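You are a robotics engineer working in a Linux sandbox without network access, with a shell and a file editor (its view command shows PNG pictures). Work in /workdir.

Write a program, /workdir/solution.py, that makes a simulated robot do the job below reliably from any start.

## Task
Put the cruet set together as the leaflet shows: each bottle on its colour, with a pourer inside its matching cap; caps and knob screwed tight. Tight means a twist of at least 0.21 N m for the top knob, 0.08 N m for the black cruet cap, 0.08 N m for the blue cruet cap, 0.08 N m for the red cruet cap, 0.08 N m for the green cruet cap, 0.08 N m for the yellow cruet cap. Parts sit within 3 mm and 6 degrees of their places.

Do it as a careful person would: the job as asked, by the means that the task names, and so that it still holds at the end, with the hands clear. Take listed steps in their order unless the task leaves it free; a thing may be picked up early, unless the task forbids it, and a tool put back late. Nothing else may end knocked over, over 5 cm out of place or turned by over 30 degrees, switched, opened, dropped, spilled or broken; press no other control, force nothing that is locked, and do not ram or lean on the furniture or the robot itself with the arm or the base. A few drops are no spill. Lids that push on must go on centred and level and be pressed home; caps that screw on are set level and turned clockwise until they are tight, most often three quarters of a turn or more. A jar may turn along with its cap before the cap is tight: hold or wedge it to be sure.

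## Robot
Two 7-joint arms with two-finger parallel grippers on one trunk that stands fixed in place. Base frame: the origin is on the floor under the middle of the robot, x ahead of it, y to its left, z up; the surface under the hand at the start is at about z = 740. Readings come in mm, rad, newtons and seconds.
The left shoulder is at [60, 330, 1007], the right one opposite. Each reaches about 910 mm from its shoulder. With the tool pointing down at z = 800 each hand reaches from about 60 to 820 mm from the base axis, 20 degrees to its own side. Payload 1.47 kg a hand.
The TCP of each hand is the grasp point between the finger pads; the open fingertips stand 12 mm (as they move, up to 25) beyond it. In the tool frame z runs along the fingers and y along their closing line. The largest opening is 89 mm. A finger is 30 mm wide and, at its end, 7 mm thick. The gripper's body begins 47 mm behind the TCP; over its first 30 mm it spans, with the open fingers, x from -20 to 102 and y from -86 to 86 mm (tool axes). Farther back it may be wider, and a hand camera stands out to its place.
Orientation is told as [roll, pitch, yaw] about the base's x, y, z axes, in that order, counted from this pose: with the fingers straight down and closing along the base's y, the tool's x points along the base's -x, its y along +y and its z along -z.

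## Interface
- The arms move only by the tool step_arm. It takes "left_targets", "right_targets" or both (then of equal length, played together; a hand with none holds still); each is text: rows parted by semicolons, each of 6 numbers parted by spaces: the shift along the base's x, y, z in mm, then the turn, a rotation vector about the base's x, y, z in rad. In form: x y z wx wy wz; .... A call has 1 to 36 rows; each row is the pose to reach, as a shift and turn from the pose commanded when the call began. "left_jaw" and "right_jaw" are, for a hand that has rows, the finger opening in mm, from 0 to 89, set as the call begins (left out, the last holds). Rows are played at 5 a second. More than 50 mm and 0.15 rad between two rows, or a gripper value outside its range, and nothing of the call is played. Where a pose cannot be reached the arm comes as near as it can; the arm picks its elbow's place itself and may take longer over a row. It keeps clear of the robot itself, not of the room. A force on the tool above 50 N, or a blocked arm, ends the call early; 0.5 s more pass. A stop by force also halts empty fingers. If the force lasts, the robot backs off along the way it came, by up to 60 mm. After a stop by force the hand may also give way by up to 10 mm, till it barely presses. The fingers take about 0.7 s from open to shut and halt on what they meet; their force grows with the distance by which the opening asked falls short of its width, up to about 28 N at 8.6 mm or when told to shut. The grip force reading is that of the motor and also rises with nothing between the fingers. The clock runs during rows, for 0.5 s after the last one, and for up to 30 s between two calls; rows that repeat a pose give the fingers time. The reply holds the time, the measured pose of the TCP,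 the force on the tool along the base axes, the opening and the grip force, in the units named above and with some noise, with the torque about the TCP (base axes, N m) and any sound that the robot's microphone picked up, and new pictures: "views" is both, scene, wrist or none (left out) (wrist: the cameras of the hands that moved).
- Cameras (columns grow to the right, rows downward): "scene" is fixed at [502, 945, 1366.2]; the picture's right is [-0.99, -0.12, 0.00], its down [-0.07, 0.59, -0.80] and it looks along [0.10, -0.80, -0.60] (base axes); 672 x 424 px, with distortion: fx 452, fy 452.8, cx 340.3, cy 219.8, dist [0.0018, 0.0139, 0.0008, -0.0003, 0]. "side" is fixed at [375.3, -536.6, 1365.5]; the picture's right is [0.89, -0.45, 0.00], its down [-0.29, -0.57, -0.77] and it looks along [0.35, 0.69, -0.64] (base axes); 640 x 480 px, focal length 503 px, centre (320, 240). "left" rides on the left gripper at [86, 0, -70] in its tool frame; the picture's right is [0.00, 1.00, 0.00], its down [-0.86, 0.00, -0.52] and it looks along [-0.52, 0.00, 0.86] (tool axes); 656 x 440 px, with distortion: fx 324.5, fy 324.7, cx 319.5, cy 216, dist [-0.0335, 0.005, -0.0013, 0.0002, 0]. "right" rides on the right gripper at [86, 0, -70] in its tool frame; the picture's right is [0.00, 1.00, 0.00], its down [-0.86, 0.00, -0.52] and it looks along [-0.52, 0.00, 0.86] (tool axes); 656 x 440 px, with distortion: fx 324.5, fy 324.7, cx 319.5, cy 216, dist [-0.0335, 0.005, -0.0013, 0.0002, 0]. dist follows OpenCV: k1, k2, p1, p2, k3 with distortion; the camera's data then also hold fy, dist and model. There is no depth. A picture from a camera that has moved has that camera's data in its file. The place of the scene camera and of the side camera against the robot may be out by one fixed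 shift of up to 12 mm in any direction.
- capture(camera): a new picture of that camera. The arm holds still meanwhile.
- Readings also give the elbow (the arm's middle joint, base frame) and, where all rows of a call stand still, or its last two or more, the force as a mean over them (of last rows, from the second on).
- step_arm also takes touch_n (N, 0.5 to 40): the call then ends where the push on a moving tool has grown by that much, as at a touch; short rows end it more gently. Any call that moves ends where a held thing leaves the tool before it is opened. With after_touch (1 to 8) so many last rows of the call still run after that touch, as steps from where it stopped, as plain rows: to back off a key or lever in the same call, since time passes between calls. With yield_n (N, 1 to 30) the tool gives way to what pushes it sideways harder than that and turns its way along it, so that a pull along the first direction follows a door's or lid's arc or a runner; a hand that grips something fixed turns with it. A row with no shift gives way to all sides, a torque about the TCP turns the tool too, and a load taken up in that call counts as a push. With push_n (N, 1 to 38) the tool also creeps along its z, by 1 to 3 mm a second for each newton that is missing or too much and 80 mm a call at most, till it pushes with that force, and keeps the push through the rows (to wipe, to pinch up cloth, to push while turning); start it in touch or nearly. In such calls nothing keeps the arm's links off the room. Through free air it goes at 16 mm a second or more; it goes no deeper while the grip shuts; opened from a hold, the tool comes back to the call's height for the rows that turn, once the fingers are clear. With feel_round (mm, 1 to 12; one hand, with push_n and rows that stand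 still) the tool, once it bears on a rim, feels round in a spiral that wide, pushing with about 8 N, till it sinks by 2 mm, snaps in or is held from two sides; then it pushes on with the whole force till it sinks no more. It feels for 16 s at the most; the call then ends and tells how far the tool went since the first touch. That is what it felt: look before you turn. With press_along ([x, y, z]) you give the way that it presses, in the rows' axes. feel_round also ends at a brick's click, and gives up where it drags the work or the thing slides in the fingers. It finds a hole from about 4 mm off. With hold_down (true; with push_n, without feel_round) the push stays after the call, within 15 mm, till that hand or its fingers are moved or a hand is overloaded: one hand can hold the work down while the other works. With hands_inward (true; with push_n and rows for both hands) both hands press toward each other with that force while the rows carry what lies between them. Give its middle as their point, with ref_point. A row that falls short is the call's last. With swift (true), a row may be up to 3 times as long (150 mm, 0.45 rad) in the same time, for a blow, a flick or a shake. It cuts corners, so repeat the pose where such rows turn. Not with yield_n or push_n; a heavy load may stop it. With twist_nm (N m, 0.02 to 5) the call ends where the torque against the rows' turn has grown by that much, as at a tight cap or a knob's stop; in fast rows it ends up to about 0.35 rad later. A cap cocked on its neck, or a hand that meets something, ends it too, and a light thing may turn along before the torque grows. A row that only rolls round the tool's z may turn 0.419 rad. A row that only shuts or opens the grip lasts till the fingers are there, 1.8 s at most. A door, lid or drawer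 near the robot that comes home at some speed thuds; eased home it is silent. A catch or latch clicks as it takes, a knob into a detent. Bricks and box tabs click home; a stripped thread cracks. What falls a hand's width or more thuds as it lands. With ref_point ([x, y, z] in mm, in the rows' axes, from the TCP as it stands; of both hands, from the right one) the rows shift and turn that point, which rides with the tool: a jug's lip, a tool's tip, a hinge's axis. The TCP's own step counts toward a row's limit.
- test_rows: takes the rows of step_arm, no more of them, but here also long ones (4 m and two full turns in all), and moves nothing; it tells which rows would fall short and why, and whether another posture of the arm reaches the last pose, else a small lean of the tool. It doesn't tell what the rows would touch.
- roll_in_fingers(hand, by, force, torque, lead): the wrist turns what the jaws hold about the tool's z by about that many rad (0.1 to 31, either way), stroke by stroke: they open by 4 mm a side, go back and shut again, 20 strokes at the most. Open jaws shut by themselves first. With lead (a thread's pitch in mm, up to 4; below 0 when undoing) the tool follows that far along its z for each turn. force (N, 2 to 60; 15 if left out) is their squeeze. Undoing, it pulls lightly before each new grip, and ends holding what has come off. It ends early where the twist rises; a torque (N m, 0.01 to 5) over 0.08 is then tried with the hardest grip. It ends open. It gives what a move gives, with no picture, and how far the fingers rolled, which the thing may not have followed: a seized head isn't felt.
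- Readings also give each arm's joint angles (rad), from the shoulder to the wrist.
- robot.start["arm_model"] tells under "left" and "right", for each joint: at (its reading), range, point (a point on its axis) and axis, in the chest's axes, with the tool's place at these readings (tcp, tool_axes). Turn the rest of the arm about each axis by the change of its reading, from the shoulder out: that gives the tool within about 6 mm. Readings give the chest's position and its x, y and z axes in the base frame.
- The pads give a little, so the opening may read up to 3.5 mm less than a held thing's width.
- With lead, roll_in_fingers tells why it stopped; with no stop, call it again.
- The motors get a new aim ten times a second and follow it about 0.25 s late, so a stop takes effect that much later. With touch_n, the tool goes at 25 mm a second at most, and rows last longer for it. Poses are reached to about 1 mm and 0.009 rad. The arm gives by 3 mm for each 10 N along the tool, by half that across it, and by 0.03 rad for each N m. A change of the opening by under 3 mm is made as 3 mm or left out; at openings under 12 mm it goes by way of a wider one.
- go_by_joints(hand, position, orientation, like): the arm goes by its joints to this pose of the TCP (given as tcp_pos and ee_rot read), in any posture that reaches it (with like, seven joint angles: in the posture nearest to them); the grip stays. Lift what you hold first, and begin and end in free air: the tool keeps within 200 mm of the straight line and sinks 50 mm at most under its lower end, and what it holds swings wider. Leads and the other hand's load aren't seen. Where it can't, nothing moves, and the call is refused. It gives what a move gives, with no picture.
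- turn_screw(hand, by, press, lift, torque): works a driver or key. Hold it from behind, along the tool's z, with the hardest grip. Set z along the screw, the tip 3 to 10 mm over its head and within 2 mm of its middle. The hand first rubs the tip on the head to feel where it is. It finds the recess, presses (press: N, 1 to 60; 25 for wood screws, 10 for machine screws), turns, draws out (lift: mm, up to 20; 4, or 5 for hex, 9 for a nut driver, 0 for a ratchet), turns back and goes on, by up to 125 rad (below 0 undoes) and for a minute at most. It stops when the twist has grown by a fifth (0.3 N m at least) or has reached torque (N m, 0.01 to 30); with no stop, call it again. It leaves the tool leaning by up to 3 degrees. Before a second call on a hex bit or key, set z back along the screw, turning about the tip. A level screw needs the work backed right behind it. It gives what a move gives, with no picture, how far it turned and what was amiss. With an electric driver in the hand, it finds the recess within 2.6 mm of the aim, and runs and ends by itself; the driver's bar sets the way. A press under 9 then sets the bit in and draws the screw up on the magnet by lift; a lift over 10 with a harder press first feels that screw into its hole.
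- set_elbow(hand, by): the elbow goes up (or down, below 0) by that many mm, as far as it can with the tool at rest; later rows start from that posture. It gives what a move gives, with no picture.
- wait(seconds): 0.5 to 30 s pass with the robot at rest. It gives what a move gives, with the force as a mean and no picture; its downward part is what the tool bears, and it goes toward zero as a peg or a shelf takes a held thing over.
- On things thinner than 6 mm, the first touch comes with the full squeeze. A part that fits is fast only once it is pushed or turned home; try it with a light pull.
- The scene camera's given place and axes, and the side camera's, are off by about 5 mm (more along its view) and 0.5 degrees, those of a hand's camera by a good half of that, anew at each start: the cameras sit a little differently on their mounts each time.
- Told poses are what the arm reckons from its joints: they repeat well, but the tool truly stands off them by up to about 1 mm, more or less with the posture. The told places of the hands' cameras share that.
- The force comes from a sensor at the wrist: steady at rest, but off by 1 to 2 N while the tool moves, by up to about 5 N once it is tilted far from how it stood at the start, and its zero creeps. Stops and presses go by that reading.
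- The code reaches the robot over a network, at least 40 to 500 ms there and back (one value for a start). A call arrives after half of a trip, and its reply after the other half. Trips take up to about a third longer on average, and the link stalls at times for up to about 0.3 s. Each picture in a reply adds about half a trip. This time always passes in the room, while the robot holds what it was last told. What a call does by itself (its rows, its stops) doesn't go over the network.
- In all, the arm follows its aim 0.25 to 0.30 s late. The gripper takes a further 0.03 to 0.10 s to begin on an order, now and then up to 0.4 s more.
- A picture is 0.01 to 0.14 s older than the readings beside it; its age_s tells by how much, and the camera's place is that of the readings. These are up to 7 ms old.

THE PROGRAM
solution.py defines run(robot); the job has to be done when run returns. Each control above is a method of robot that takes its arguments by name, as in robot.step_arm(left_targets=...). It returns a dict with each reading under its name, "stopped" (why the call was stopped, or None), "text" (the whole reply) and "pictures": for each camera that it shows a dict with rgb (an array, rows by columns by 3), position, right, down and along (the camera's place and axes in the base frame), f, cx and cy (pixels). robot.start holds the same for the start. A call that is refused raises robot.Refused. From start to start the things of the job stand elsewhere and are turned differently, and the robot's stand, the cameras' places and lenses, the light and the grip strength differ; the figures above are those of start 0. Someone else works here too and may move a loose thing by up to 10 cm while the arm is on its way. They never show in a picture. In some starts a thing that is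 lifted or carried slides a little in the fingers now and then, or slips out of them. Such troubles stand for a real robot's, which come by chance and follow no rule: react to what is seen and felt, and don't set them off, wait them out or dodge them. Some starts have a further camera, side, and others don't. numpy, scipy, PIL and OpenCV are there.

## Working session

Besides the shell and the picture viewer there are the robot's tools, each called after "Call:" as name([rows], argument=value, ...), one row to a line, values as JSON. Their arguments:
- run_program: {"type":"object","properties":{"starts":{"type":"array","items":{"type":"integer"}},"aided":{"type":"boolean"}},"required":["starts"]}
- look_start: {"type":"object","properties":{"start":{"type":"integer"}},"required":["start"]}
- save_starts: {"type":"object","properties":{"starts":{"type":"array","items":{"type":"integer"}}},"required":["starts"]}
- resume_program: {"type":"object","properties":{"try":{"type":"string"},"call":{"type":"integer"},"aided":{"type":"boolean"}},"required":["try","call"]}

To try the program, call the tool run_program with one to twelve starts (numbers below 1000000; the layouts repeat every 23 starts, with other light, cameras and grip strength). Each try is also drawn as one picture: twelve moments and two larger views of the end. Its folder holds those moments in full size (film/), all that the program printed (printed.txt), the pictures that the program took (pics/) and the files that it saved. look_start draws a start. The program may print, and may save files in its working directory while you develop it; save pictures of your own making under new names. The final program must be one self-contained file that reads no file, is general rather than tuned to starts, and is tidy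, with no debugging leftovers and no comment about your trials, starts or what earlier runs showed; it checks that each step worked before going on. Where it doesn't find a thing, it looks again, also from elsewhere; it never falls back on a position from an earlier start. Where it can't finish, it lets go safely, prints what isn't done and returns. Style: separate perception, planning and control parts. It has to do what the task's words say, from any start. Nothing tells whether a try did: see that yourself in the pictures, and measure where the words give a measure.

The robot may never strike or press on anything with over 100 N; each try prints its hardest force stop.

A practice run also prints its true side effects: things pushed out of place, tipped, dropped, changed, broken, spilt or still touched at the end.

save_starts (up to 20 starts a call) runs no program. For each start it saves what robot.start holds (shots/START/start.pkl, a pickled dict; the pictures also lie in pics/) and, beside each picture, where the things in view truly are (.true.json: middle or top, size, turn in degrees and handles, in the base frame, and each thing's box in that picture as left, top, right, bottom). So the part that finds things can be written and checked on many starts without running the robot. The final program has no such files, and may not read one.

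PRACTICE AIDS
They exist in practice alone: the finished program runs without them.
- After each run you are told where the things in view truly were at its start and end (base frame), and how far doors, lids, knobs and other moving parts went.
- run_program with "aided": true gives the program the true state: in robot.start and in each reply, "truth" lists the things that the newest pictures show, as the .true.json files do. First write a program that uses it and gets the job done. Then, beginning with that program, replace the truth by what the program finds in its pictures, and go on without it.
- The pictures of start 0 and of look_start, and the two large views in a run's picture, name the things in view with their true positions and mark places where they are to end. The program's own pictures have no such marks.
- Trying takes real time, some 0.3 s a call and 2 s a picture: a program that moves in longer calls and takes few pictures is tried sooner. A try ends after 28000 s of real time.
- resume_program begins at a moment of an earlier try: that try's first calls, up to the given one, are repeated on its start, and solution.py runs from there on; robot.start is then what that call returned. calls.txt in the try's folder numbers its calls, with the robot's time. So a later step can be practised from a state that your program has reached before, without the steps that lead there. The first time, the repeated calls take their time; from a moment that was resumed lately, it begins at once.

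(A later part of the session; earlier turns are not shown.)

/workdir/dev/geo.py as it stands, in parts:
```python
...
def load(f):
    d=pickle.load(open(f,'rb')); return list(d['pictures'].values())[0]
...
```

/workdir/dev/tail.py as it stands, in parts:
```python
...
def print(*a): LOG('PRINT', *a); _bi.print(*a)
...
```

```bash
cd /workdir && cat src/30_finding.py src/35_close.py src/55_skills.py
```

```text
# --------------------------------------------------------------------------------------------
# Perception: finding things anywhere on the table
# --------------------------------------------------------------------------------------------

SLIDE = (4, 4, 0, 0, 0, 0)  # freedoms for refine()
SLIDE_AND_TURN = (4, 4, 0, 0, 0, 0.1)
LOOSE = (4, 4, 0.5, 0.02, 0.02, 0.2)


class Chart:
    """A level grid on which several views are laid over each other."""

    def __init__(self, views, pitch, area=((320, 900), (-400, 760))):
        self.views, self.pitch = views, pitch
        self.grid = np.dstack(np.meshgrid(*(np.arange(a, b, pitch) for a, b in area), indexing="ij"))

    def blend(self, z, layer):
        """The mean, over the views, of layer(view, its picture laid flat at this height)."""
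        points = np.insert(self.grid, 2, z, axis=2)
        total, count = 0, 0.3
        for view in self.views:
            pixels = view.project(points).astype(np.float32)
            seen = cv2.remap(view.clear, pixels, None, cv2.INTER_LINEAR)[..., None]
            flat = cv2.remap(view.image, pixels, None, cv2.INTER_LINEAR, borderMode=cv2.BORDER_REPLICATE)
            total, count = total + seen * np.atleast_3d(layer(view, flat)), count + seen
        return np.squeeze(total / count)

    def painted(self, z, name):
        return self.blend(z, lambda view, flat: paint(flat, name))

    def polar(self, reach):
        line = self.pitch * np.arange(-int(reach / self.pitch) - 2, int(reach / self.pitch) + 3)
        return np.hypot(line[:, None], line), np.arctan2(line[:, None], line)

    def mean_round(self, values, inner, outer):
        """The mean of the values over a ring round each cell."""
        off, _ = self.polar(outer)
        ring = (off >= inner) & (off <= outer)
        return cv2.filter2D(values, -1, ring / ring.sum(), borderType=cv2.BORDER_CONSTANT)

    def circles(self, z, *radii):
        """How well each cell fits as the middle of level circles at this height."""
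        grain = self.blend(z, lambda view, flat: grain_of(flat, view.noise))
        off, angle = self.polar(max(radii))
        ring = sum(ramp(abs(off - radius), self.pitch, 0) for radius in radii)
        return sum(cv2.filter2D(grain[..., i], -1, wave(2 * angle) * ring / ring.sum(), borderType=cv2.BORDER_CONSTANT)
                   for i, wave in enumerate((np.cos, np.sin)))

    def peaks(self, values, least, count, spacing=14):
        """The places of the highest local maxima."""
        found = (values > least) & (values >= ndimage.maximum_filter(values, 2 * int(spacing / self.pitch) + 1))
        return self.grid[found][np.argsort(-values[found])[:count]]


def best(parts, count=1):
    return sorted(parts, key=lambda part: -part.score)[:count]


def find_mats(views):
    """The two mats, left one first."""
    chart = Chart(views, 4.0)
    like = chart.painted(MAT, "mat") - 0.4
    mats = []
    for shape in (RIGHT_MAT, LEFT_MAT):
        side = chart.grid[..., 1] > mats[0].origin[1] + 250 if mats else abs(chart.grid[..., 1] + 50) < 210
        size = tuple(np.rint(2 * shape.half[1::-1] / chart.pitch).astype(int))
        fit = cv2.blur(like, size, borderType=cv2.BORDER_CONSTANT)
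        for place in chart.peaks(fit * side, 0.05, 1):
            guesses = [Part(shape, at_height(place, TABLE), tilted(h, 0)) for h in np.arange(-12, 12.1, 1.0) * DEG]
            mats.append(refine(best(search(guesses, views, 20, 2))[0], views, SLIDE_AND_TURN))
    return mats[::-1]


def fittings_of(mats):
    return [Part(shape, mat.to_base(np.array([x, y, mat.shape.height])))
            for mat in mats for shape, x, y in FITTINGS[mat.shape]]


def find_leaflet(views, mats):
    """The leaflet leans behind the gap between the mats."""
    foot = np.mean([mat.origin for mat in mats], 0) + [178, 25, 5]
    guesses = []
    for heading, aside in product(np.arange(-5, 5.1, 0.5) * DEG, (-60, -20, 20, 60)):
        axes = tilted(heading, -LEAFLET.lean)
        guesses.append(Part(LEAFLET, foot + [0, aside, 0] + axes @ [LEAFLET.half[0], 0, -LEAFLET.height], axes))
    return refine(best(search(guesses, views, 30, 2))[0], views, SLIDE_AND_TURN)


def supports(place, reach, mats):
    """The heights on which something within reach of a place may rest."""
    depths = [-(abs(mat.to_own(at_height(place, 0)))[:2] - mat.shape.half[:2]).max() for mat in mats]
    inside = max(depths, default=-np.inf)
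    return [MAT] * int(inside > -reach) + [TABLE] * int(inside < reach)


def paint_share(points, name, views, others=()):
    """The share of these points that shows in a paint."""
    colours = [view.colours(points[view.sees(points, others)]) for view in views]
    return paint(np.vstack([*colours, np.zeros((2, 3))]).astype(np.float32), name).mean()


def slot_colour_fit(stand, views):
    """How well the colours round the stand's slots agree with its heading."""
    ring = 25 * level(headings(360, 12)) + 22 * UP
    return np.mean([paint_share(stand.to_base(slot + ring), colour, views) for slot, colour in zip(SLOTS, COLOURS)])


def find_stand(views, shape=STAND):
    """The stand, bare or as the shape that it has with parts on it."""
    chart = Chart(views, 1.5)
    wood = chart.painted(TABLE + 15, "wood")
    disc = chart.mean_round(wood, 0, 92) - chart.mean_round(wood, 98, 115)
    places = chart.peaks(np.maximum(disc, 0) * chart.circles(TABLE + 14.3, 92), 0.01, 3)
    found = [best(search([Part(shape, at_height(place, TABLE), tilted(h, 0)) for h in headings(72, 2)], views, 4, 1))[0]
             for place in places]
    for stand in best(found):
        stand = refine(stand, views, SLIDE_AND_TURN)
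        turns = [stand.moved(turn=UP * k * SLOT_ANGLE) for k in range(5)]
        return refine(max(turns, key=lambda s: slot_colour_fit(s, views) + edge_score(s, views)), views, SLIDE_AND_TURN)
    return None


def band_share(bottle, colour, views, others=()):
    """The share of a bottle's band that shows in a colour."""
    outward = level(headings(360, 15)) @ bottle.axes.T
    colours = [np.zeros((3, 3))]
    for view in views:
        ray = view.eye - bottle.middle
        facing = outward[outward @ ray > 21 + 0.25 * norm(ray)]
        points = np.vstack([bottle.along(z) + 21 * facing for z in (49, 57, 64)])
        colours.append(view.colours(points[view.sees(points, screens_for(view, bottle.middle, 25, others))]))
    return paint(np.vstack(colours).astype(np.float32), colour, 0.45).mean()


def paint_fit(part, name, views):
    """The shares of a part's silhouette and of its surroundings that show in a paint."""
    sums = np.zeros((2, 2))
    for view in views:
        inside = view.covered([part])
        for i, region in enumerate((inside, grown(inside, 7) - grown(inside, 2))):
            colours = view.image[region * view.clear > 0]
            sums[i] += (paint(colours, name).sum(), len(colours)) if len(colours) else (0, 0)
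    return sums[:, 0] / (sums[:, 1] + 100)


def mouth_fit(cap, views):
    """Above zero if the cap's open end shows dark inside its rim and its closed end does not."""
    outward = level(headings(360, 15)) @ cap.axes.T
    total, weight = 0.0, 0.2
    for view, (end, sign) in product(views, ((cap.origin, 1), (cap.top, -1))):
        facing = sign * cap.axis @ (end - view.eye) / norm(end - view.eye) - 0.15
        if facing > 0 and view.sees(end + 13 * outward).mean() > 0.7:
            inside, rim = (np.median(view.colours(end + radius * outward).mean(1)) + 0.03 for radius in (8, 13.5))
            total, weight = total + facing * sign * np.clip(np.log(rim / inside) - 0.12, -0.15, 0.15), weight + facing
    return total / weight


def paint_of(shape, colour):
    return colour or {KNOB: "black", SHORT_SLEEVE: "wood", LONG_SLEEVE: "wood"}.get(shape)


def likeness(part, views, others=()):
    """How well edges and paint together bear out a part."""
    fit = 1.0
    if part.shape is BOTTLE:
        fit = min(1.0, 2 * band_share(part, part.colour, views, others))
    elif part.shape is POURER:
        fit = 1 - paint_fit(part, "mat", views)[0]
    elif paint_of(*part.kind):
        fill, spill = paint_fit(part, paint_of(*part.kind), views)
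        fit = (fill - spill) * (0.9 + 1.5 * mouth_fit(part, views) if part.shape is CAP else 1)
    in_sight = ramp(max((view.sees(part.skin()).mean() for view in views), default=0), 0.3, 0.75)
    return edge_score(part, views, others) * np.sqrt(max(fit, 0)) * in_sight * (0.85 if part.tilt > 150 * DEG else 1)


def fits_near(kind, place, reach, views, others, mats, pitch=1.5):
    """The best few poses of a part that rests near a place."""
    shape, colour = kind
    views = [view for view in views if view.sees(at_height(place, MAT + 10) + 20 * level(headings(360, 90))).any()]
    perches = {(0.0, fitting.top[2]) for fitting in fittings_of(mats)
               if shape in (BOTTLE, CAP) and apart(fitting.origin, place) < reach + 8}
    found = []
    for tilt, support in [*product(shape.rests, supports(place, reach + 8, mats)), *perches]:
        turns = headings(360, pitch * min(13.3, 333 / shape.height)) if np.sin(tilt) > 0.1 else [0.0]
        guesses = [resting(shape, place, support, heading, tilt, colour) for heading in turns]
        found += best(search(guesses, views, reach, pitch, others), 2)
    return [refine(part, views, LOOSE, others, (3, 2, 2)) for part in best(found, 4)]


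def speckle(view, flat):
    """How far each cell stands out from the usual colour round it, as steel does."""
    colours = np.clip(160 * cv2.blur(flat, (2, 2)), 0, 255).astype(np.uint8)
    excess = (colours - cv2.medianBlur(colours, 25).astype(np.float32)) / 160
    grey, blue = excess.mean(2), cv2.blur(excess[..., 2] - excess[..., 0], (3, 3))
    return np.minimum(np.maximum(grey, -0.4 * grey) + np.maximum(blue, 0), 0.25) * (1 - paint(flat, "mat"))


def work_area(mats):
    """The part of the table that is searched for parts, up to its front and right edges."""
    left, right = (mat.origin for mat in mats)
    return (right[0] - 412, right[0] + 290), (right[1] - 318, left[1] + 330)


def overlap(a, b):
    depth = -min(a.shape.distance(a.to_own(b.skin())).min(), b.shape.distance(b.to_own(a.middle)))
    return depth > 4 or norm(a.middle - b.middle) < 12


class Finder:
    """Finds loose parts in a set of views, the big ones first; known is what else stands there."""

    def __init__(self, views, known, mats, area):
        self.views, self.known, self.mats, self.area = views, list(known), mats, area
        self.rest = views

    def find(self, wanted):
        """wanted lists the kinds of the parts, each as often as it occurs."""
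        wanted, found = list(wanted), []
        for stage, shapes, least in ((self.guards, {GUARD}, 0.3), (self.upright_bottles, {BOTTLE}, 0.35),
                                     (self.painted_parts, {BOTTLE, CAP, KNOB, SHORT_SLEEVE, LONG_SLEEVE}, 0.28),
                                     (self.pourers, {POURER}, 0.15)):
            kinds = [kind for kind in dict.fromkeys(wanted) if kind[0] in shapes]
            if not kinds:
                continue
            self.rest = [view.without(self.known, self.mats) for view in self.views]
            judges = (self.views, self.known) if shapes == {BOTTLE} else (self.rest, ())
            candidates = [replace(part, score=likeness(part, *judges)) for part in stage(kinds)]
            for part in best(candidates, None):
                if part.score > least and part.kind in wanted and not any(overlap(part, other) for other in self.known):
                    wanted.remove(part.kind)
                    found.append(part)
                    self.known.append(part)
        return found

    def guards(self, kinds):
        chart, found = Chart(self.rest, 1.5, self.area), []
        rings = np.maximum(chart.circles(MAT + 3, 23.5, 26.5), chart.circles(TABLE + 4, 23.5, 26.5))
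        for place in chart.peaks(chart.mean_round(np.maximum(rings, 0) ** 3, 55, 61), 0, 3):
            guesses = [resting(GUARD, place, z, h) for z in supports(place, 60, self.mats) for h in headings(72, 2)]
            found += best(search(guesses, self.rest, 6, 1.5))
        return [refine(guard, self.rest, (4, 4, 3, 0.05, 0.05, 0.1), (), (5, 4, 3, 2, 2)) for guard in best(found)]

    def upright_bottles(self, kinds):
        chart = Chart(self.views, 1.5, self.area)
        found = [refine(resting(BOTTLE, place, support), self.views, LOOSE, self.known, (3, 2, 2))
                 for support in (TABLE, MAT)
                 for place in chart.peaks(chart.circles(support + BOTTLE.height, 7.8, 11), 0.15, 8)]
        return [replace(bottle, colour=colour) for bottle in found for _, colour in kinds]

    def painted_parts(self, kinds):
        chart, found = Chart(self.rest, 2.0, self.area), []
        for name in dict.fromkeys(paint_of(*kind) for kind in kinds):
            height, size = (4, 10) if name == "wood" else (11, 16)
            blobs = chart.painted(MAT + height, name)
            places = chart.peaks(chart.mean_round(blobs, 0, size) - chart.mean_round(blobs, 36, 42), 0.2, 4)
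            for place, kind in product(places, [kind for kind in kinds if paint_of(*kind) == name]):
                found += fits_near(kind, place, 22 if kind[0] is LONG_SLEEVE else 12, self.views, self.known, self.mats)
        return found

    def pourers(self, kinds):
        chart = Chart(self.rest, 1.5, self.area)
        specks = np.maximum(chart.blend(MAT + 3, speckle), chart.blend(MAT + 13, speckle))
        places = chart.peaks(chart.mean_round(specks, 0, 11) - chart.mean_round(specks, 22, 28), 0.005, 20)
        return [part for place in places for part in fits_near(kinds[0], place, 12, self.views, self.known, self.mats)]


# --------------------------------------------------------------------------------------------
# Perception: close looks, and what is known of the table
# --------------------------------------------------------------------------------------------

def find_again(part, views, others, mats):
    """A loose part as close views show it near where it is expected, or None."""
    rest = [view.without(others, mats) for view in views]
    judges = (views, others) if part.shape is BOTTLE else (rest, ())
    if part.shape is GUARD:
        found = [refine(track(part, views, others), views, (4, 4, 3, 0.05, 0.05, 0.1), others)]
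    else:
        found = fits_near(part.kind, part.middle, 16, views, others, mats, 1.0)
    for seen in best(replace(fit, score=max(likeness(fit, *judges), 0.55 * edge_score(fit, *judges))) for fit in found):
        if seen.score > (0.2 if seen.shape is POURER and seen.tilt > 1 else 0.3):
            return upmost(seen)
    return None


def track(part, views, others=()):
    """The stand or the guard, if it may have shifted and turned a little."""
    guesses = [part.moved(turn=UP * turn * DEG) for turn in range(-10, 11, 2)]
    return refine(best(search(guesses, views, 12, 1.0, others))[0], views, SLIDE_AND_TURN, others)


def find_guard_turn(guard, view, others):
    """The guard on the rod, however it is turned."""
    guesses = [guard.moved(turn=UP * turn) for turn in headings(72, 1) - SLOT_ANGLE / 2]
    found = best(search(guesses, [view], 1, 1.0, others))[0]
    return refine(found, [view], (0.5, 0.5, 3, 0.02, 0.02, 0.1), others, (3, 2, 2))


def find_in_hand(part, view):
    """A part between the fingers, which may have slid down on the pads."""
    found = search([part.raised(-slide) for slide in np.arange(-1.5, 18, 0.5)], [view], 1, 0.5)
    slid, kept = best(found)[0], best(found[:7])[0]
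    return part.raised(slid.origin[2] - part.origin[2]) if slid.score > 1.25 * kept.score + 0.02 else part


LEAST_PRESENCE = {SHORT_SLEEVE: 0.24, GUARD: 0.45}


def presence(part, view, others):
    """How well the picture bears out those of a part's edges that the other things don't account for."""
    pixels, normals, fullness = view.normals(*visible_edges(part, view, others))
    for other in others:
        known, known_normals, _ = view.normals(*visible_edges(other, view))
        gap = pixels[:, None] - known
        close = (norm(gap, axis=2) < 9) & (abs((gap * known_normals).sum(2)) < 4)
        alike = close & (abs(normals @ known_normals.T) > 0.85)
        fullness = fullness * ~alike.any(1)
    return fullness @ view.agreement(pixels, normals) / (fullness.sum() + 10)


class Bench:
    """What is known to be on the table; fitted lists the parts on the stand, in the stand's axes."""

    def __init__(self):
        self.mats, self.leaflet, self.stand, self.fitted, self.loose = [], None, None, [], []
        self.work_spot = None

    def on_stand(self, part):
        return replace(part, origin=self.stand.to_base(part.origin), axes=self.stand.axes @ part.axes)

    def assembly(self):
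        return replace(self.stand, shape=stand_with(tuple(self.fitted)))

    def things(self, *but):
        """All that stands up from the table and the mats."""
        fitted = [self.on_stand(part) for part in self.fitted if part not in but]
        things = [self.leaflet, self.stand, *self.loose, *fitted]
        return [thing for thing in things if thing and thing not in but]

    def relief(self, *but, keep_off=None):
        """The heights of everything, and of a wide zone round a place that is to be kept off."""
        zones = [] if keep_off is None else [Part(KEEP_OUT, at_height(keep_off, TABLE))]
        return Relief([*self.mats, *fittings_of(self.mats), *self.things(*but), *zones])


# --------------------------------------------------------------------------------------------
# Control: taking, inserting and screwing
# --------------------------------------------------------------------------------------------

MOST_SAG = 26  # how far a load can slide down the pads and still be held


def approach(arm, goal):
    """Goes straight to a pose, ready to stop at a touch, and slowly at the end so as to meet it closely."""
    way = goal.origin - arm.aim.origin
    close = goal.moved(-way * 6 / max(6, norm(way)))
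    touched = arm.play(arm.line(arm.aim, close, 35) + arm.line(close, goal, 1.3), touch_n=4)
    if touched and norm(arm.pose.origin - goal.origin) > 2.5:
        raise Setback(f"the {arm.side} hand met something")


def lower(arm, goal, slow_from, near):
    """Lowers the hand to a little below a goal, or till it touches; returns how far above the goal it ended.

    A touch that is not near the goal counts only if a harder push gets no further.
    """
    if arm.aim.origin[2] > goal.origin[2] + slow_from and arm.glide(goal.raised(slow_from), rest=0, touch_n=4):
        return arm.pose.origin[2] - goal.origin[2]
    height = np.inf
    for force in (2.5, 5, 6, 6):
        touched = arm.glide(goal.raised(-4), 1.3, touch_n=force)
        before, height = height, arm.pose.origin[2] - goal.origin[2] if touched else -4
        if not touched or height < near or height > before - 1.5:
            break
    return height


def jiggle(arm):
    """Circles closely under a light push, so that a load that has caught on a slight edge slips past it."""
    pushing = arm.aim.raised(-1.5)
    shifts = [radius * level(heading) for radius in (0.5, 0.9) for heading in headings(360, 45)]
    arm.play([*map(pushing.moved, shifts), pushing])


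def clasp(arm, width):
    """Shuts the fingers and checks that they hold something of this width."""
    arm.grip(0)
    if not -3.5 < arm.opening - width < min(2.5, 0.15 * width):
        raise Setback(f"the {arm.side} hand shut to {arm.opening:.0f} mm instead of {width:.0f} mm")


def pick(arm, grasp, relief):
    """Goes to a part and grips it; the hand then has it as its load."""
    arm.travel(grasp.pose, relief, grasp.opening)
    approach(arm, grasp.pose)
    clasp(arm, grasp.width)
    miss = grasp.pose.to_own(arm.pose.origin) * [1, 0, 1]
    arm.load = replace(grasp, pose=grasp.pose.moved(grasp.pose.axes @ miss))


def let_go(arm, gap):
    """Takes the push off the load and opens the fingers; returns the load as it then lies."""
    if arm.force[2] > 2:
        arm.glide(arm.aim.raised(arm.force[2] / 2), 1)
    part, arm.load = arm.load.at(arm.pose), None
    arm.grip(arm.opening + 2 * gap)
    return part


def set_down(arm, pose, relief):
    """Lowers the load till it touches; returns it as it then lies."""
    arm.travel(pose, relief)
    height = lower(arm, pose, MOST_SAG + 1, 3)
    if height > MOST_SAG:
        raise Setback(f"the {arm.load.part.name} met something")
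    return let_go(arm, 6).raised(-height)


def withdraw(arm):
    """Draws what the fingers hold a little way up; returns whether it came, and goes back if it is caught."""
    start = arm.aim
    arm.glide(start.raised(8), 3)
    caught = arm.force[2] < arm.free_force[2] - 2.6
    if caught:
        arm.glide(start, 3)
    return not caught


def lever_off(arm, relief):
    """Frees a load that sits tight on a fitting of the mat: takes it deeper and slowly tips it over its own edge."""
    room = arm.bulk(arm.pose, arm.opening)[0][:, 2].min() - MAT
    load = replace(arm.load, pose=arm.load.pose.raised(-np.clip(room - 6, 0, 14)))
    let_go(arm, 4)
    approach(arm, load.pose)
    clasp(arm, load.width)
    sides = [unit(across(sign * load.pose.axes[:, 1], UP)) for sign in (-1, 1)]
    ways = [[load.pose.moved(turn=angle * np.cross(UP, side), about=load.part.origin + side * load.width / 2)
             for angle in np.linspace(0, 25 * DEG, 108)] for side in sides]
    way = max(ways, key=lambda poses: (arm.allows(poses[-1]), arm.clearance(poses[-1], load.width, relief)))
    arm.play(way)
    if withdraw(arm):
        arm.glide(load.pose.raised(18), 4, 0.06)
        arm.load = load
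    else:
        arm.play(way[::-4])


class Screwing:
    """Turns a knob or a cap clockwise in strokes; each begins at a pose and sweeps an angle."""
    PRESS = 2.5  # how far the hand aims below the part, to push it lightly

    def __init__(self, arm, shape, begin, sweep):
        self.arm, self.shape, self.begin, self.sweep = arm, shape, begin, sweep
        self.pitch, self.tight, self.enough = THREADS[shape]
        self.width = STANDING_GRIP[shape][1]
        self.idle = 0.0

    @property
    def turned(self):
        return self.arm.twist(self.begin) - self.arm.twist(self.arm.aim)

    @property
    def torque(self):
        return self.arm.torque[2] - self.idle

    def pose(self, angle, press):
        return self.begin.moved(-UP * (press + self.pitch * angle / (2 * np.pi)), -UP * angle)

    def take(self):
        self.arm.glide(self.begin, swing=0.38)
        self.idle = self.arm.torque[2]
        clasp(self.arm, self.width)
        self.arm.glide(self.pose(0, self.PRESS), rest=0)

    def leave(self):
        end = self.pose(self.turned, 0)
        self.arm.glide(end, rest=0, jaw=self.width + 7)
        self.begin = replace(self.begin, origin=end.origin)

    def run_down(self, turns, torque):
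        """Turns briskly till the part resists with a torque, by so many turns at most."""
        for _ in range(int(np.ceil(turns * 2 * np.pi / abs(self.sweep)))):
            self.take()
            seated = self.arm.glide(self.pose(self.sweep, self.PRESS), swing=0.25, rest=0, twist_nm=torque)
            self.leave()
            if seated:
                return

    def tighten(self, strokes):
        """Turns slowly, and then bit by bit, up to the torque aimed at; returns whether the part is tight."""
        for _ in range(strokes):
            self.take()
            self.arm.glide(self.pose(self.sweep, self.PRESS), swing=0.05, twist_nm=0.4 * self.enough)
            borne = self.torque
            while borne < self.enough and self.turned < self.sweep - 0.01:
                self.arm.glide(self.pose(min(self.sweep, self.turned + 0.06), self.PRESS))
                borne = max(borne, self.torque)
            self.leave()
            LOG('BORNE', borne)
            if borne >= 1.25 * self.tight:
                return True
        return False

    def undo(self, turns):
        """Turns back, so that a part that is cocked on its thread comes free and settles."""
        self.arm.grip(self.width + 12)
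        approach(self.arm, self.begin)
        Screwing(self.arm, self.shape, self.pose(self.sweep, 0), -self.sweep).run_down(turns, 3 * self.enough)


def touch_top(arm, part):
    """Feels with shut fingers how far the top of a part is above where it belongs; -4 if there is nothing."""
    goal = grip_pose(part, part.shape.height, 0, arm.aim.axes, 0.9)
    arm.glide(goal.raised(max(14, arm.aim.origin[2] - goal.origin[2])), 7)
    arm.grip(0)
    proud = lower(arm, goal, 14, np.inf)
    arm.glide(arm.aim.raised(20), rest=0)
    LOG('PROUD', proud)
    return proud
```

```bash
cd /workdir && head -3 runs/044_start207000/calls.txt | cut -c1-300; grep -n "jaw" runs/044_start207000/calls.txt | awk -F: '$1>520' | sed -E 's/(left|right)_targets[^,]*,/\1 /' | cut -c1-140 | head -90
```

```text
1 4.3 s go_by_joints
2 8.3 s go_by_joints
3 10.8 s step_arm
```

```bash
cd /workdir && cat src/45_plan2.py src/50_arm.py; grep -n "POURER" src/10_catalogue.py; cat dev/mk.sh dev/res.sh dev/mont.py
```

```text
# --------------------------------------------------------------------------------------------
# Planning: viewpoints, and the work at the stand
# --------------------------------------------------------------------------------------------

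EYE = np.array([86.0, 0.0, -70.0])  # tool axes


def best_pose(options, purpose):
    """The best of several poses, each given after its merit."""
    if not options:
        raise Setback(f"there is no way to {purpose}")
    return max(options, key=lambda option: option[0])[1]


def viewpoints(reach, part, like, others, relief, count):
    """Poses, turned much like a given one, from which a hand's camera sees a part close by and from several sides."""
    outward, size = reach.outward(part.middle), np.hypot(part.shape.radius, part.shape.height / 2)
    screens = [other for other in others if apart(other.middle, part.middle) < other.shape.radius + 150]
    heading, options = reach.coordinates(like)[3], []
    attitudes = [*product([heading, *(outward + np.radians([-90, -45, 0, 45, 90]))], (0, 22)), (outward, 40)]
    for (heading, lean), aside in product(attitudes, (-55, 0, 55)):
        axes = hand_axes(heading, lean * DEG)
        pose = reach.above(Pose(part.middle - axes @ [35 - 0.3 * size, aside, 70 + 0.6 * size], axes), None, relief)
        ray = pose.to_own(part.middle) - EYE
        if reach.allows(pose) and 3 * DEG < np.arctan2(-ray[0], ray[2]) < 33 * DEG:
            seen = 1 - screened(part.skin(), pose.to_base(EYE), screens).mean()
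            merit = 4 * seen - norm(ray) / 100 - 0.3 * norm(like.turn_to(pose)) - (lean / 35) ** 3
            options.append((merit, unit(axes @ ray), pose))
    chosen = []
    for _ in range(min(count, len(options))):
        chosen.append(max(options, key=lambda o: o[0] - sum(2 * ramp(norm(o[1] - c[1]), 0.65, 0) for c in chosen)))
    return sorted((option[2] for option in chosen), key=lambda pose: -norm(like.turn_to(pose)))


def work_spot(relief, mats):
    """A roomy place for the stand, near the robot and in front of the gap between the mats."""
    gap = np.mean([mat.origin[:2] for mat in mats], 0)
    grid = np.array(list(product(np.arange(max(400, gap[0] - 250), 600, 10), np.arange(60, 350, 10))))
    room = sum(relief.under(grid, margin) < MAT + 9 for margin in (105, 115, 125, 140, 155, 170))
    merit = room - norm((grid - [425, gap[1] + 15]) / [30, 60], axis=1) - 100 * (relief.under(grid, 102) > TABLE)
    return at_height(grid[merit.argmax()], TABLE)


def seating(reach, load, seat, relief):
    """The pose in which a hand holds its load in its seat with the most room for its fingers."""
    upright = load.pose.axes.T @ load.part.axes
    options = []
    for heading in headings(360, 72 if seat.shape is GUARD else 9):
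        pose = load.pose_for(seat.origin, seat.axes @ tilted(heading, 0) @ upright.T)
        if reach.allows(pose):
            room = reach.clearance(pose.raised(WAY_IN[seat.shape][2]), load.width + 8, relief)
            options.append((room - abs(reach.twist(pose)), pose))
    return best_pose(options, f"reach the seat of the {seat.name}")


def pressing(reach, stand, relief):
    """A pose in which shut fingers bear on the stand's rim, between two slots, with the hand well out of the way."""
    options = []
    for slot, swing, lean in product(range(5), range(-45, 46, 15), (60, 52, 45)):
        outward = stand.heading + (slot + 0.5) * SLOT_ANGLE
        heading = wrap(outward + np.pi + swing * DEG)
        axes = hand_axes(heading, lean * DEG)
        pose = Pose(stand.middle + 82 * level(outward) - axes @ [-15, 0, fingertip(0)], axes)
        if 70 * DEG < heading < 120 * DEG:
            options.append((reach.clearance(pose.raised(2), 0, relief) - abs(heading - 95 * DEG) + lean / 20, pose))
    return best_pose(options, "hold the stand")


def ring_grip(reach, guard, relief):
    """A pose in which the fingers take one of the guard's rings by its sides, with the hand leaning off the rod."""
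    options = []
    for slot in SLOTS:
        ring = replace(guard, origin=guard.to_base(slot))
        pose = grip_pose(ring, 2.3, RING_WIDTH, hand_axes(heading_of(ring.origin - guard.origin), -20 * DEG), 6, -6)
        if reach.allows(pose):
            options.append((reach.clearance(pose, RING_WIDTH + 10, relief) - abs(reach.twist(pose)), pose))
    return best_pose(options, "turn the guard")


HOLD_HEADING = 95 * DEG


def holding(bottle):
    """The pose in which the right hand grips a bottle from the side, just above the guard."""
    return grip_pose(bottle, 62, 42, hand_axes(HOLD_HEADING, 87 * DEG), 9)


def cap_stroke(reach, cap):
    """The first pose and the sweep of a stroke on a held bottle's cap: clear of the knob, within the wrist's range."""
    first, last = min(HOLD_HEADING + 45 * DEG, reach.outward(cap.origin) + 2.85), HOLD_HEADING - 45 * DEG
    return grip_pose(cap, *STANDING_GRIP[CAP], hand_axes(first)), first - last


# --------------------------------------------------------------------------------------------
# Control: one arm
# --------------------------------------------------------------------------------------------

class Arm(Reach):
    """Drives one arm and keeps its latest readings; load is the Grasp of what it carries."""
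    ZERO_AXES = np.diag([-1.0, 1.0, -1.0])
    HOME = np.array([-0.4, -0.5, -0.2, 2.5, -0.1, 1.1, 0.1])  # joint angles

    def __init__(self, robot, side):
        super().__init__(side)
        self.robot, self.camera, self.load = robot, Camera(), None
        self.read(robot.start)
        self.aim, self.free_force = self.pose, self.force
        place = np.array([330, 520 * np.sign(self.shoulder[1]), 970])
        self.parked = Pose(place, hand_axes(self.outward(place)))

    def read(self, reply):
        names = "tcp_pos", "ee_rot", "force", "wrist_torque", "joint angles", "elbow"
        vectors = (np.array(reply[f"{self.side}_{name}"], float) for name in names)
        position, angles, self.force, self.torque, self.joints, elbow = vectors
        self.pose = Pose(position, Rotation.from_euler("xyz", angles).as_matrix() @ self.ZERO_AXES)
        self.opening, self.squeeze = reply[f"{self.side}_width"], reply[f"{self.side}_grip_force"]
        self.elbow_height = elbow[2]

    def rows(self, poses):
        """Poses as the targets of a call, counted from the commanded pose."""
        steps, turn = [], np.zeros(3)
        for pose in poses:
            short = self.aim.turn_to(pose)
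            turn = short if norm(short - turn) < np.pi else short - 2 * np.pi * unit(short)
            steps.append((*(pose.origin - self.aim.origin), *turn))
        return {f"{self.side}_targets": "; ".join(" ".join(f"{value:.4f}" for value in step) for step in steps)}

    def play(self, poses, jaw=None, **stops):
        """Goes through poses, one in each row. Returns whether one of the stops asked for ended it."""
        jaws = {} if jaw is None else {f"{self.side}_jaw": float(np.clip(jaw, 0, 89))}
        for first in range(0, len(poses), 36):
            batch = poses[first:first + 36]
            reply = self.robot.step_arm(**self.rows(batch), **jaws, **stops)
            self.read(reply)
            fell_short = "out of reach" in reply["text"]
            if "row's line" in reply["text"]:
                self.aim = self.part_way(batch[-1])
            else:
                self.aim = self.pose if reply["stopped"] or fell_short or "push_n" in stops else batch[-1]
            self.check_load()
            if reply["stopped"] and stops:
                return True
            if reply["stopped"]:
                raise Setback(f"{self.side} arm: {reply['stopped'].split(';')[0]}")
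            if fell_short:
                raise OutOfReach(f"the {self.side} arm fell short of a pose")
        return False

    def part_way(self, goal):
        """The pose on the way to a goal that is nearest to where the hand is."""
        way = goal.origin - self.aim.origin
        share = (self.pose.origin - self.aim.origin) @ way / (way @ way + 1e-9)
        return self.aim.moved(share * way, share * self.aim.turn_to(goal))

    def check_load(self):
        if self.load and abs(self.opening - self.load.width) > 3.5:
            name = self.load.part.name
            self.load = replace(self.load, width=self.opening) if self.opening > 5 and self.squeeze > 8 else None
            raise Setback(f"the {name} slipped")

    def settle(self):
        """In free air: notes the force, and draws the reckoned commanded pose a little toward the measured one."""
        self.free_force = self.force
        self.aim = self.aim.moved(0.2 * (self.pose.origin - self.aim.origin), 0.2 * self.aim.turn_to(self.pose))

    def glide(self, goal, step=35, swing=0.13, rest=1, **options):
        """Goes straight to a pose, by a step and a swing a row. Returns whether a stop ended it."""
        return self.play(self.line(self.aim, goal, step, swing) + [goal] * rest, **options)

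    def grip(self, opening):
        self.play([self.aim], jaw=opening)

    def travel(self, goal, relief, opening=None):
        """Goes up and across, to end high above a goal."""
        way = self.route(self.aim, goal, self.load, relief)
        rise = self.line(self.aim, way[0], 25) + way[:1] if way[0].origin[2] > self.aim.origin[2] + 1 else []
        if rise and opening is not None:
            self.play(rise[:-1])
            rise = []
        self.play(rise + way[1:] + way[-1:], jaw=opening)
        self.settle()

    def can_visit(self, stops, relief):
        """Whether the arm can travel to these poses in turn, each with the load given beside it, and right itself."""
        outward, stretch = self.outward(stops[-1][0].origin), apart(stops[-1][0].origin, self.shoulder)
        righted = Pose(at_height(self.shoulder + max(stretch - 80, 270) * level(outward), CRUISE),
                       hand_axes(outward, 25 * DEG if stretch > 640 else 0))
        keys = [self.aim]
        for goal, load in [*stops, (righted, None)]:
            way = self.route(keys[-1], goal, load, relief)
            keys += [way[i] for i in np.unique(np.linspace(0, len(way) - 1, 10).round().astype(int))] + [goal]
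        try:
            return "fall short" not in self.robot.test_rows(**self.rows(keys[1:]))["text"]
        except self.robot.Refused:
            return False

    def raise_elbow(self):
        """The elbow sinks to one side over many moves; this brings it back up, where the planning expects it."""
        sunk = self.elbow(self.wrist(self.pose).origin)[2] - self.elbow_height
        if sunk > 15:
            self.read(self.robot.set_elbow(hand=self.side, by=float(sunk)))
            self.settle()

    @property
    def wound_up(self):
        return abs(self.joints[2]) > 0.8 or abs(self.joints[4]) > 1.5

    def home(self):
        """Parks in the posture from which all joints can turn equally far both ways."""
        angles = Rotation.from_matrix(self.parked.axes @ self.ZERO_AXES).as_euler("xyz")
        self.read(self.robot.go_by_joints(hand=self.side, position=self.parked.origin.tolist(),
                                          orientation=angles.tolist(), like=self.HOME.tolist()))
        self.aim = self.pose

    def park(self, relief):
        """Takes the hand to its own side, clear of the work and of the other arm."""
        try:
            if apart(self.pose.origin, self.parked.origin) > 10:
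                self.travel(self.parked, relief)
        except OutOfReach:
            self.climb()
        if abs(self.joints - self.HOME).max() > 0.45:
            self.home()

    def climb(self):
        """Rises above everything, bit by bit, when a joint is at its end."""
        for _ in range(20):
            if self.pose.origin[2] > CRUISE + 20:
                return
            with suppress(OutOfReach):
                self.glide(self.pose.moved(35 * UP - 8 * level(self.outward(self.pose.origin))), 40, rest=0)
        raise Setback(f"the {self.side} arm cannot rise")

    def look(self):
        picture = self.robot.capture(camera=self.side)["pictures"][self.side]
        return View(picture, self.pose.origin, self.pose.axes, self.opening, self.camera)


146:POURER = Shape("pourer", on_axis((0, 10.6, 6.9, 0), (10.6, 13, 10.5, 0), (13, 26, 5.6, 0)),
221:       *(Part(POURER, slot + 102.4 * UP) for slot in SLOTS),
227:          BOTTLE: (41, 20, 0), POURER: (10.6, 8.5, 0), CAP: (27, 10, 5.5)}
263:                 BOTTLE: (92, 22), POURER: (23, 11.2), CAP: (28, 31), STAND: (132, 8)}
265:              BOTTLE: (55, 42), POURER: (11.8, 21), CAP: (20, 31)}
#!/bin/sh
# mk.sh [extra files] : builds solution.py with the dev tail
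cd /workdir; cat src/*.py "$@" dev/tail.py > solution.py; python3 -m py_compile solution.py
#!/bin/sh
# res.sh RUN CALL : builds solution.py to resume from that saved state
cd /workdir; echo "_STATE = '$(base64 -w0 runs/$1/state$2.pkl)'" > tmp/state.py; shift; shift; dev/mk.sh tmp/state.py "$@"
import sys,cv2,numpy as np,glob
# usage: mont.py out cols scale rot files...
out,cols,sc,rot=sys.argv[1],int(sys.argv[2]),float(sys.argv[3]),int(sys.argv[4])
ims=[]
for f in sys.argv[5:]:
    im=cv2.imread(f)
    if rot: im=im[::-1,::-1].copy()
    im=cv2.resize(im,(int(656*sc),int(440*sc)),interpolation=cv2.INTER_CUBIC if sc>1 else cv2.INTER_AREA)
    cv2.putText(im,f.split('/')[-1][:-4],(4,14),0,0.5,(0,255,255),1)
    ims.append(im)
while len(ims)%cols: ims.append(ims[0]*0)
cv2.imwrite(out,np.vstack([np.hstack(ims[i:i+cols]) for i in range(0,len(ims),cols)]))
```

```bash
cd /workdir && python3 - <<'E'
import glob,json,re,numpy as np
fs=sorted(glob.glob('runs/044_start207000/pics/*.json'),key=lambda f:int(f.split('/')[-1].split('_')[0]))
out=[]
for f in fs:
    n=int(f.split('/')[-1].split('_')[0])
    if n<430: continue
    d=json.load(open(f))
    p=np.array(d['position'])
    if p[2]<1040: out.append('%s %s'%(f.split('/')[-1][:-5],np.round(p).astype(int)))
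print('; '.join(out))
E
sed -n 140,150p src/10_catalogue.py
```

```text
434_left [ 404  206 1015]; 446_left [588 147 978]; 449_left [668  37 978]; 457_left [392 173 996]; 466_left [ 402  198 1015]; 476_left [744  -1 978]; 479_left [688 -70 992]; 495_left [313   0 968]; 498_left [448 -38 969]; 513_left [ 406   92 1016]; 525_left [ 400 -135  902]; 528_left [ 496 -120  901]; 535_left [ 502  170 1030]; 542_left [ 511  166 1015]; 554_left [646  16 912]; 557_left [645 -83 912]; 564_left [ 483  258 1028]; 571_left [ 475  288 1015]; 583_right [739 -26 914]; 586_right [818 -86 914]; 602_left [328 -60 901]; 605_left [424 -46 901]; 612_left [412 235 982]; 619_left [ 403  206 1014]; 630_right [ 769 -237  914]; 633_right [ 804 -146  913]; 649_left [327 -61 901]; 652_left [424 -46 901]; 659_left [390 171 984]; 666_left [ 403  198 1014]; 679_right [794 -61 915]; 682_right [ 797 -116  915]; 686_right [790  -6 925]; 703_right [387  75 901]; 706_right [430 -41 901]; 709_right [345 -41 918]; 760_left [ 408   93 1016]; 769_left [ 406   92 1015]; 777_left [ 456  183 1015]; 783_right [501  56 902]; 786_right [360 102 901]; 789_right [488 133 917]; 838_left [ 408   95 1016]; 846_left [ 406   95 1015]; 855_left [ 456  185 1015]; 861_right [495  56 902]; 864_right [355 101 901]; 867_right [482 133 916]; 916_left [ 409   96 1015]; 924_left [ 409   96 1014]; 932_left [ 456  187 1015]; 938_right [491  57 901]; 941_right [350 100 902]; 945_right [474 136 917]; 994_left [ 410   98 1016]; 1002_left [ 409   96 1014]; 1010_left [ 456  188 1016]; 1016_right [486  55 902]; 1019_right [346  99 902]; 1022_right [471 132 917]; 1071_left [ 410   97 1016]; 1079_left [ 408   97 1015]; 1087_left [ 456  188 1015]; 1093_right [481  56 902]; 1096_right [340  98 901]; 1099_right [468 128 917]
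LONG_SLEEVE = sleeve_shape("long sleeve", 66)
SLEEVES = (SHORT_SLEEVE, LONG_SLEEVE)
KNOB = Shape("knob", on_axis((0, 23.4, 15.9, 0), (23.4, 26, 14.3, 0)),
             on_axis((0.3, 15.7), (23, 16), (26, 14.2), (0, 4.4)), 13, (0, 90, 180))
BOTTLE = Shape("bottle", on_axis((0, 2.3, 19.5, 0), (2.3, 72, 21, 0), (72, 78, 17, 0), (78, 97, 10.9, 0)),
               on_axis((2.7, 20.9), (44.8, 21.1), (68.2, 21.2), (97, 10.9), (96.8, 7.8)), 57, (0, 90), spacing=3)
POURER = Shape("pourer", on_axis((0, 10.6, 6.9, 0), (10.6, 13, 10.5, 0), (13, 26, 5.6, 0)),
               on_axis((0, 6.7), (12.4, 10.4), (26, 5.7), (26, 2.7)), 11.8, (0, 73, 108, 180), spacing=1.8)
CAP = Shape("cap", on_axis((0, 31, 15.5, 0), (31, 33, 14.4, 0)),
            on_axis((0.6, 15.4), (32.4, 14.5), (0, 12.5)), 16.5, (0, 90, 180))
PEG = Shape("peg", on_axis((0, 20, 3.9, 0)), on_axis((0, 3.9), (20, 3.8)), 10)
```

```bash
cd /workdir && P=runs/044_start207000/pics; python3 dev/mont.py tmp/a.png 3 0.8 0 $P/679_right.png $P/682_right.png $P/686_right.png $P/703_right.png $P/706_right.png $P/709_right.png $P/783_right.png $P/786_right.png $P/789_right.png $P/1093_right.png $P/1096_right.png $P/1099_right.png; sed -n 655,730p runs/044_start207000/calls.txt | tr '\n' ';'
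```

```text
655 1557.4 s step_arm;656 1558.9 s step_arm;657 1560.3 s step_arm;658 1566.8 s step_arm;659 1569.7 s step_arm;660 1570.1 s capture;661 1573.2 s step_arm;662 1573.7 s capture;663 1576.1 s step_arm;664 1576.6 s capture;665 1579.2 s step_arm;666 1579.7 s capture;667 1582.7 s step_arm;668 1583.1 s capture;669 1585.6 s step_arm;670 1586.2 s capture;671 1587.6 s step_arm;672 1590.1 s step_arm;673 1590.6 s capture;674 1593.3 s step_arm;675 1593.8 s capture;676 1596.3 s step_arm;677 1596.8 s capture;678 1599.3 s step_arm;679 1601.5 s step_arm;680 1601.9 s capture;681 1604.8 s step_arm;682 1605.2 s capture;683 1608.1 s step_arm;684 1608.5 s capture;685 1611.4 s step_arm;686 1611.8 s capture;687 1614.6 s step_arm;688 1615.1 s capture;689 1617.9 s step_arm;690 1618.4 s capture;691 1619.8 s step_arm;692 1622.6 s step_arm;693 1623.1 s capture;694 1625.8 s step_arm;695 1626.3 s capture;696 1629.1 s step_arm;697 1629.6 s capture;698 1663.5 s step_arm;699 1664.0 s capture;700 1666.8 s step_arm;701 1668.6 s step_arm;702 1671.2 s step_arm;703 1675.2 s step_arm;704 1676.5 s step_arm;705 1678.0 s step_arm;706 1679.6 s step_arm;707 1680.2 s capture;708 1683.2 s step_arm;709 1685.0 s step_arm;710 1688.1 s step_arm;711 1691.7 s step_arm;712 1692.9 s step_arm;713 1694.2 s step_arm;714 1697.5 s step_arm;715 1697.9 s capture;716 1702.4 s step_arm;717 1702.9 s test_rows;718 1703.6 s test_rows;719 1708.8 s step_arm;720 1714.6 s step_arm;721 1715.0 s capture;722 1715.8 s test_rows;723 1720.7 s step_arm;724 1721.1 s capture;725 1721.8 s test_rows;726 1723.9 s step_arm;727 1724.3 s capture;728 1726.8 s set_elbow;729 1727.5 s test_rows;730 1729.4 s step_arm;
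```

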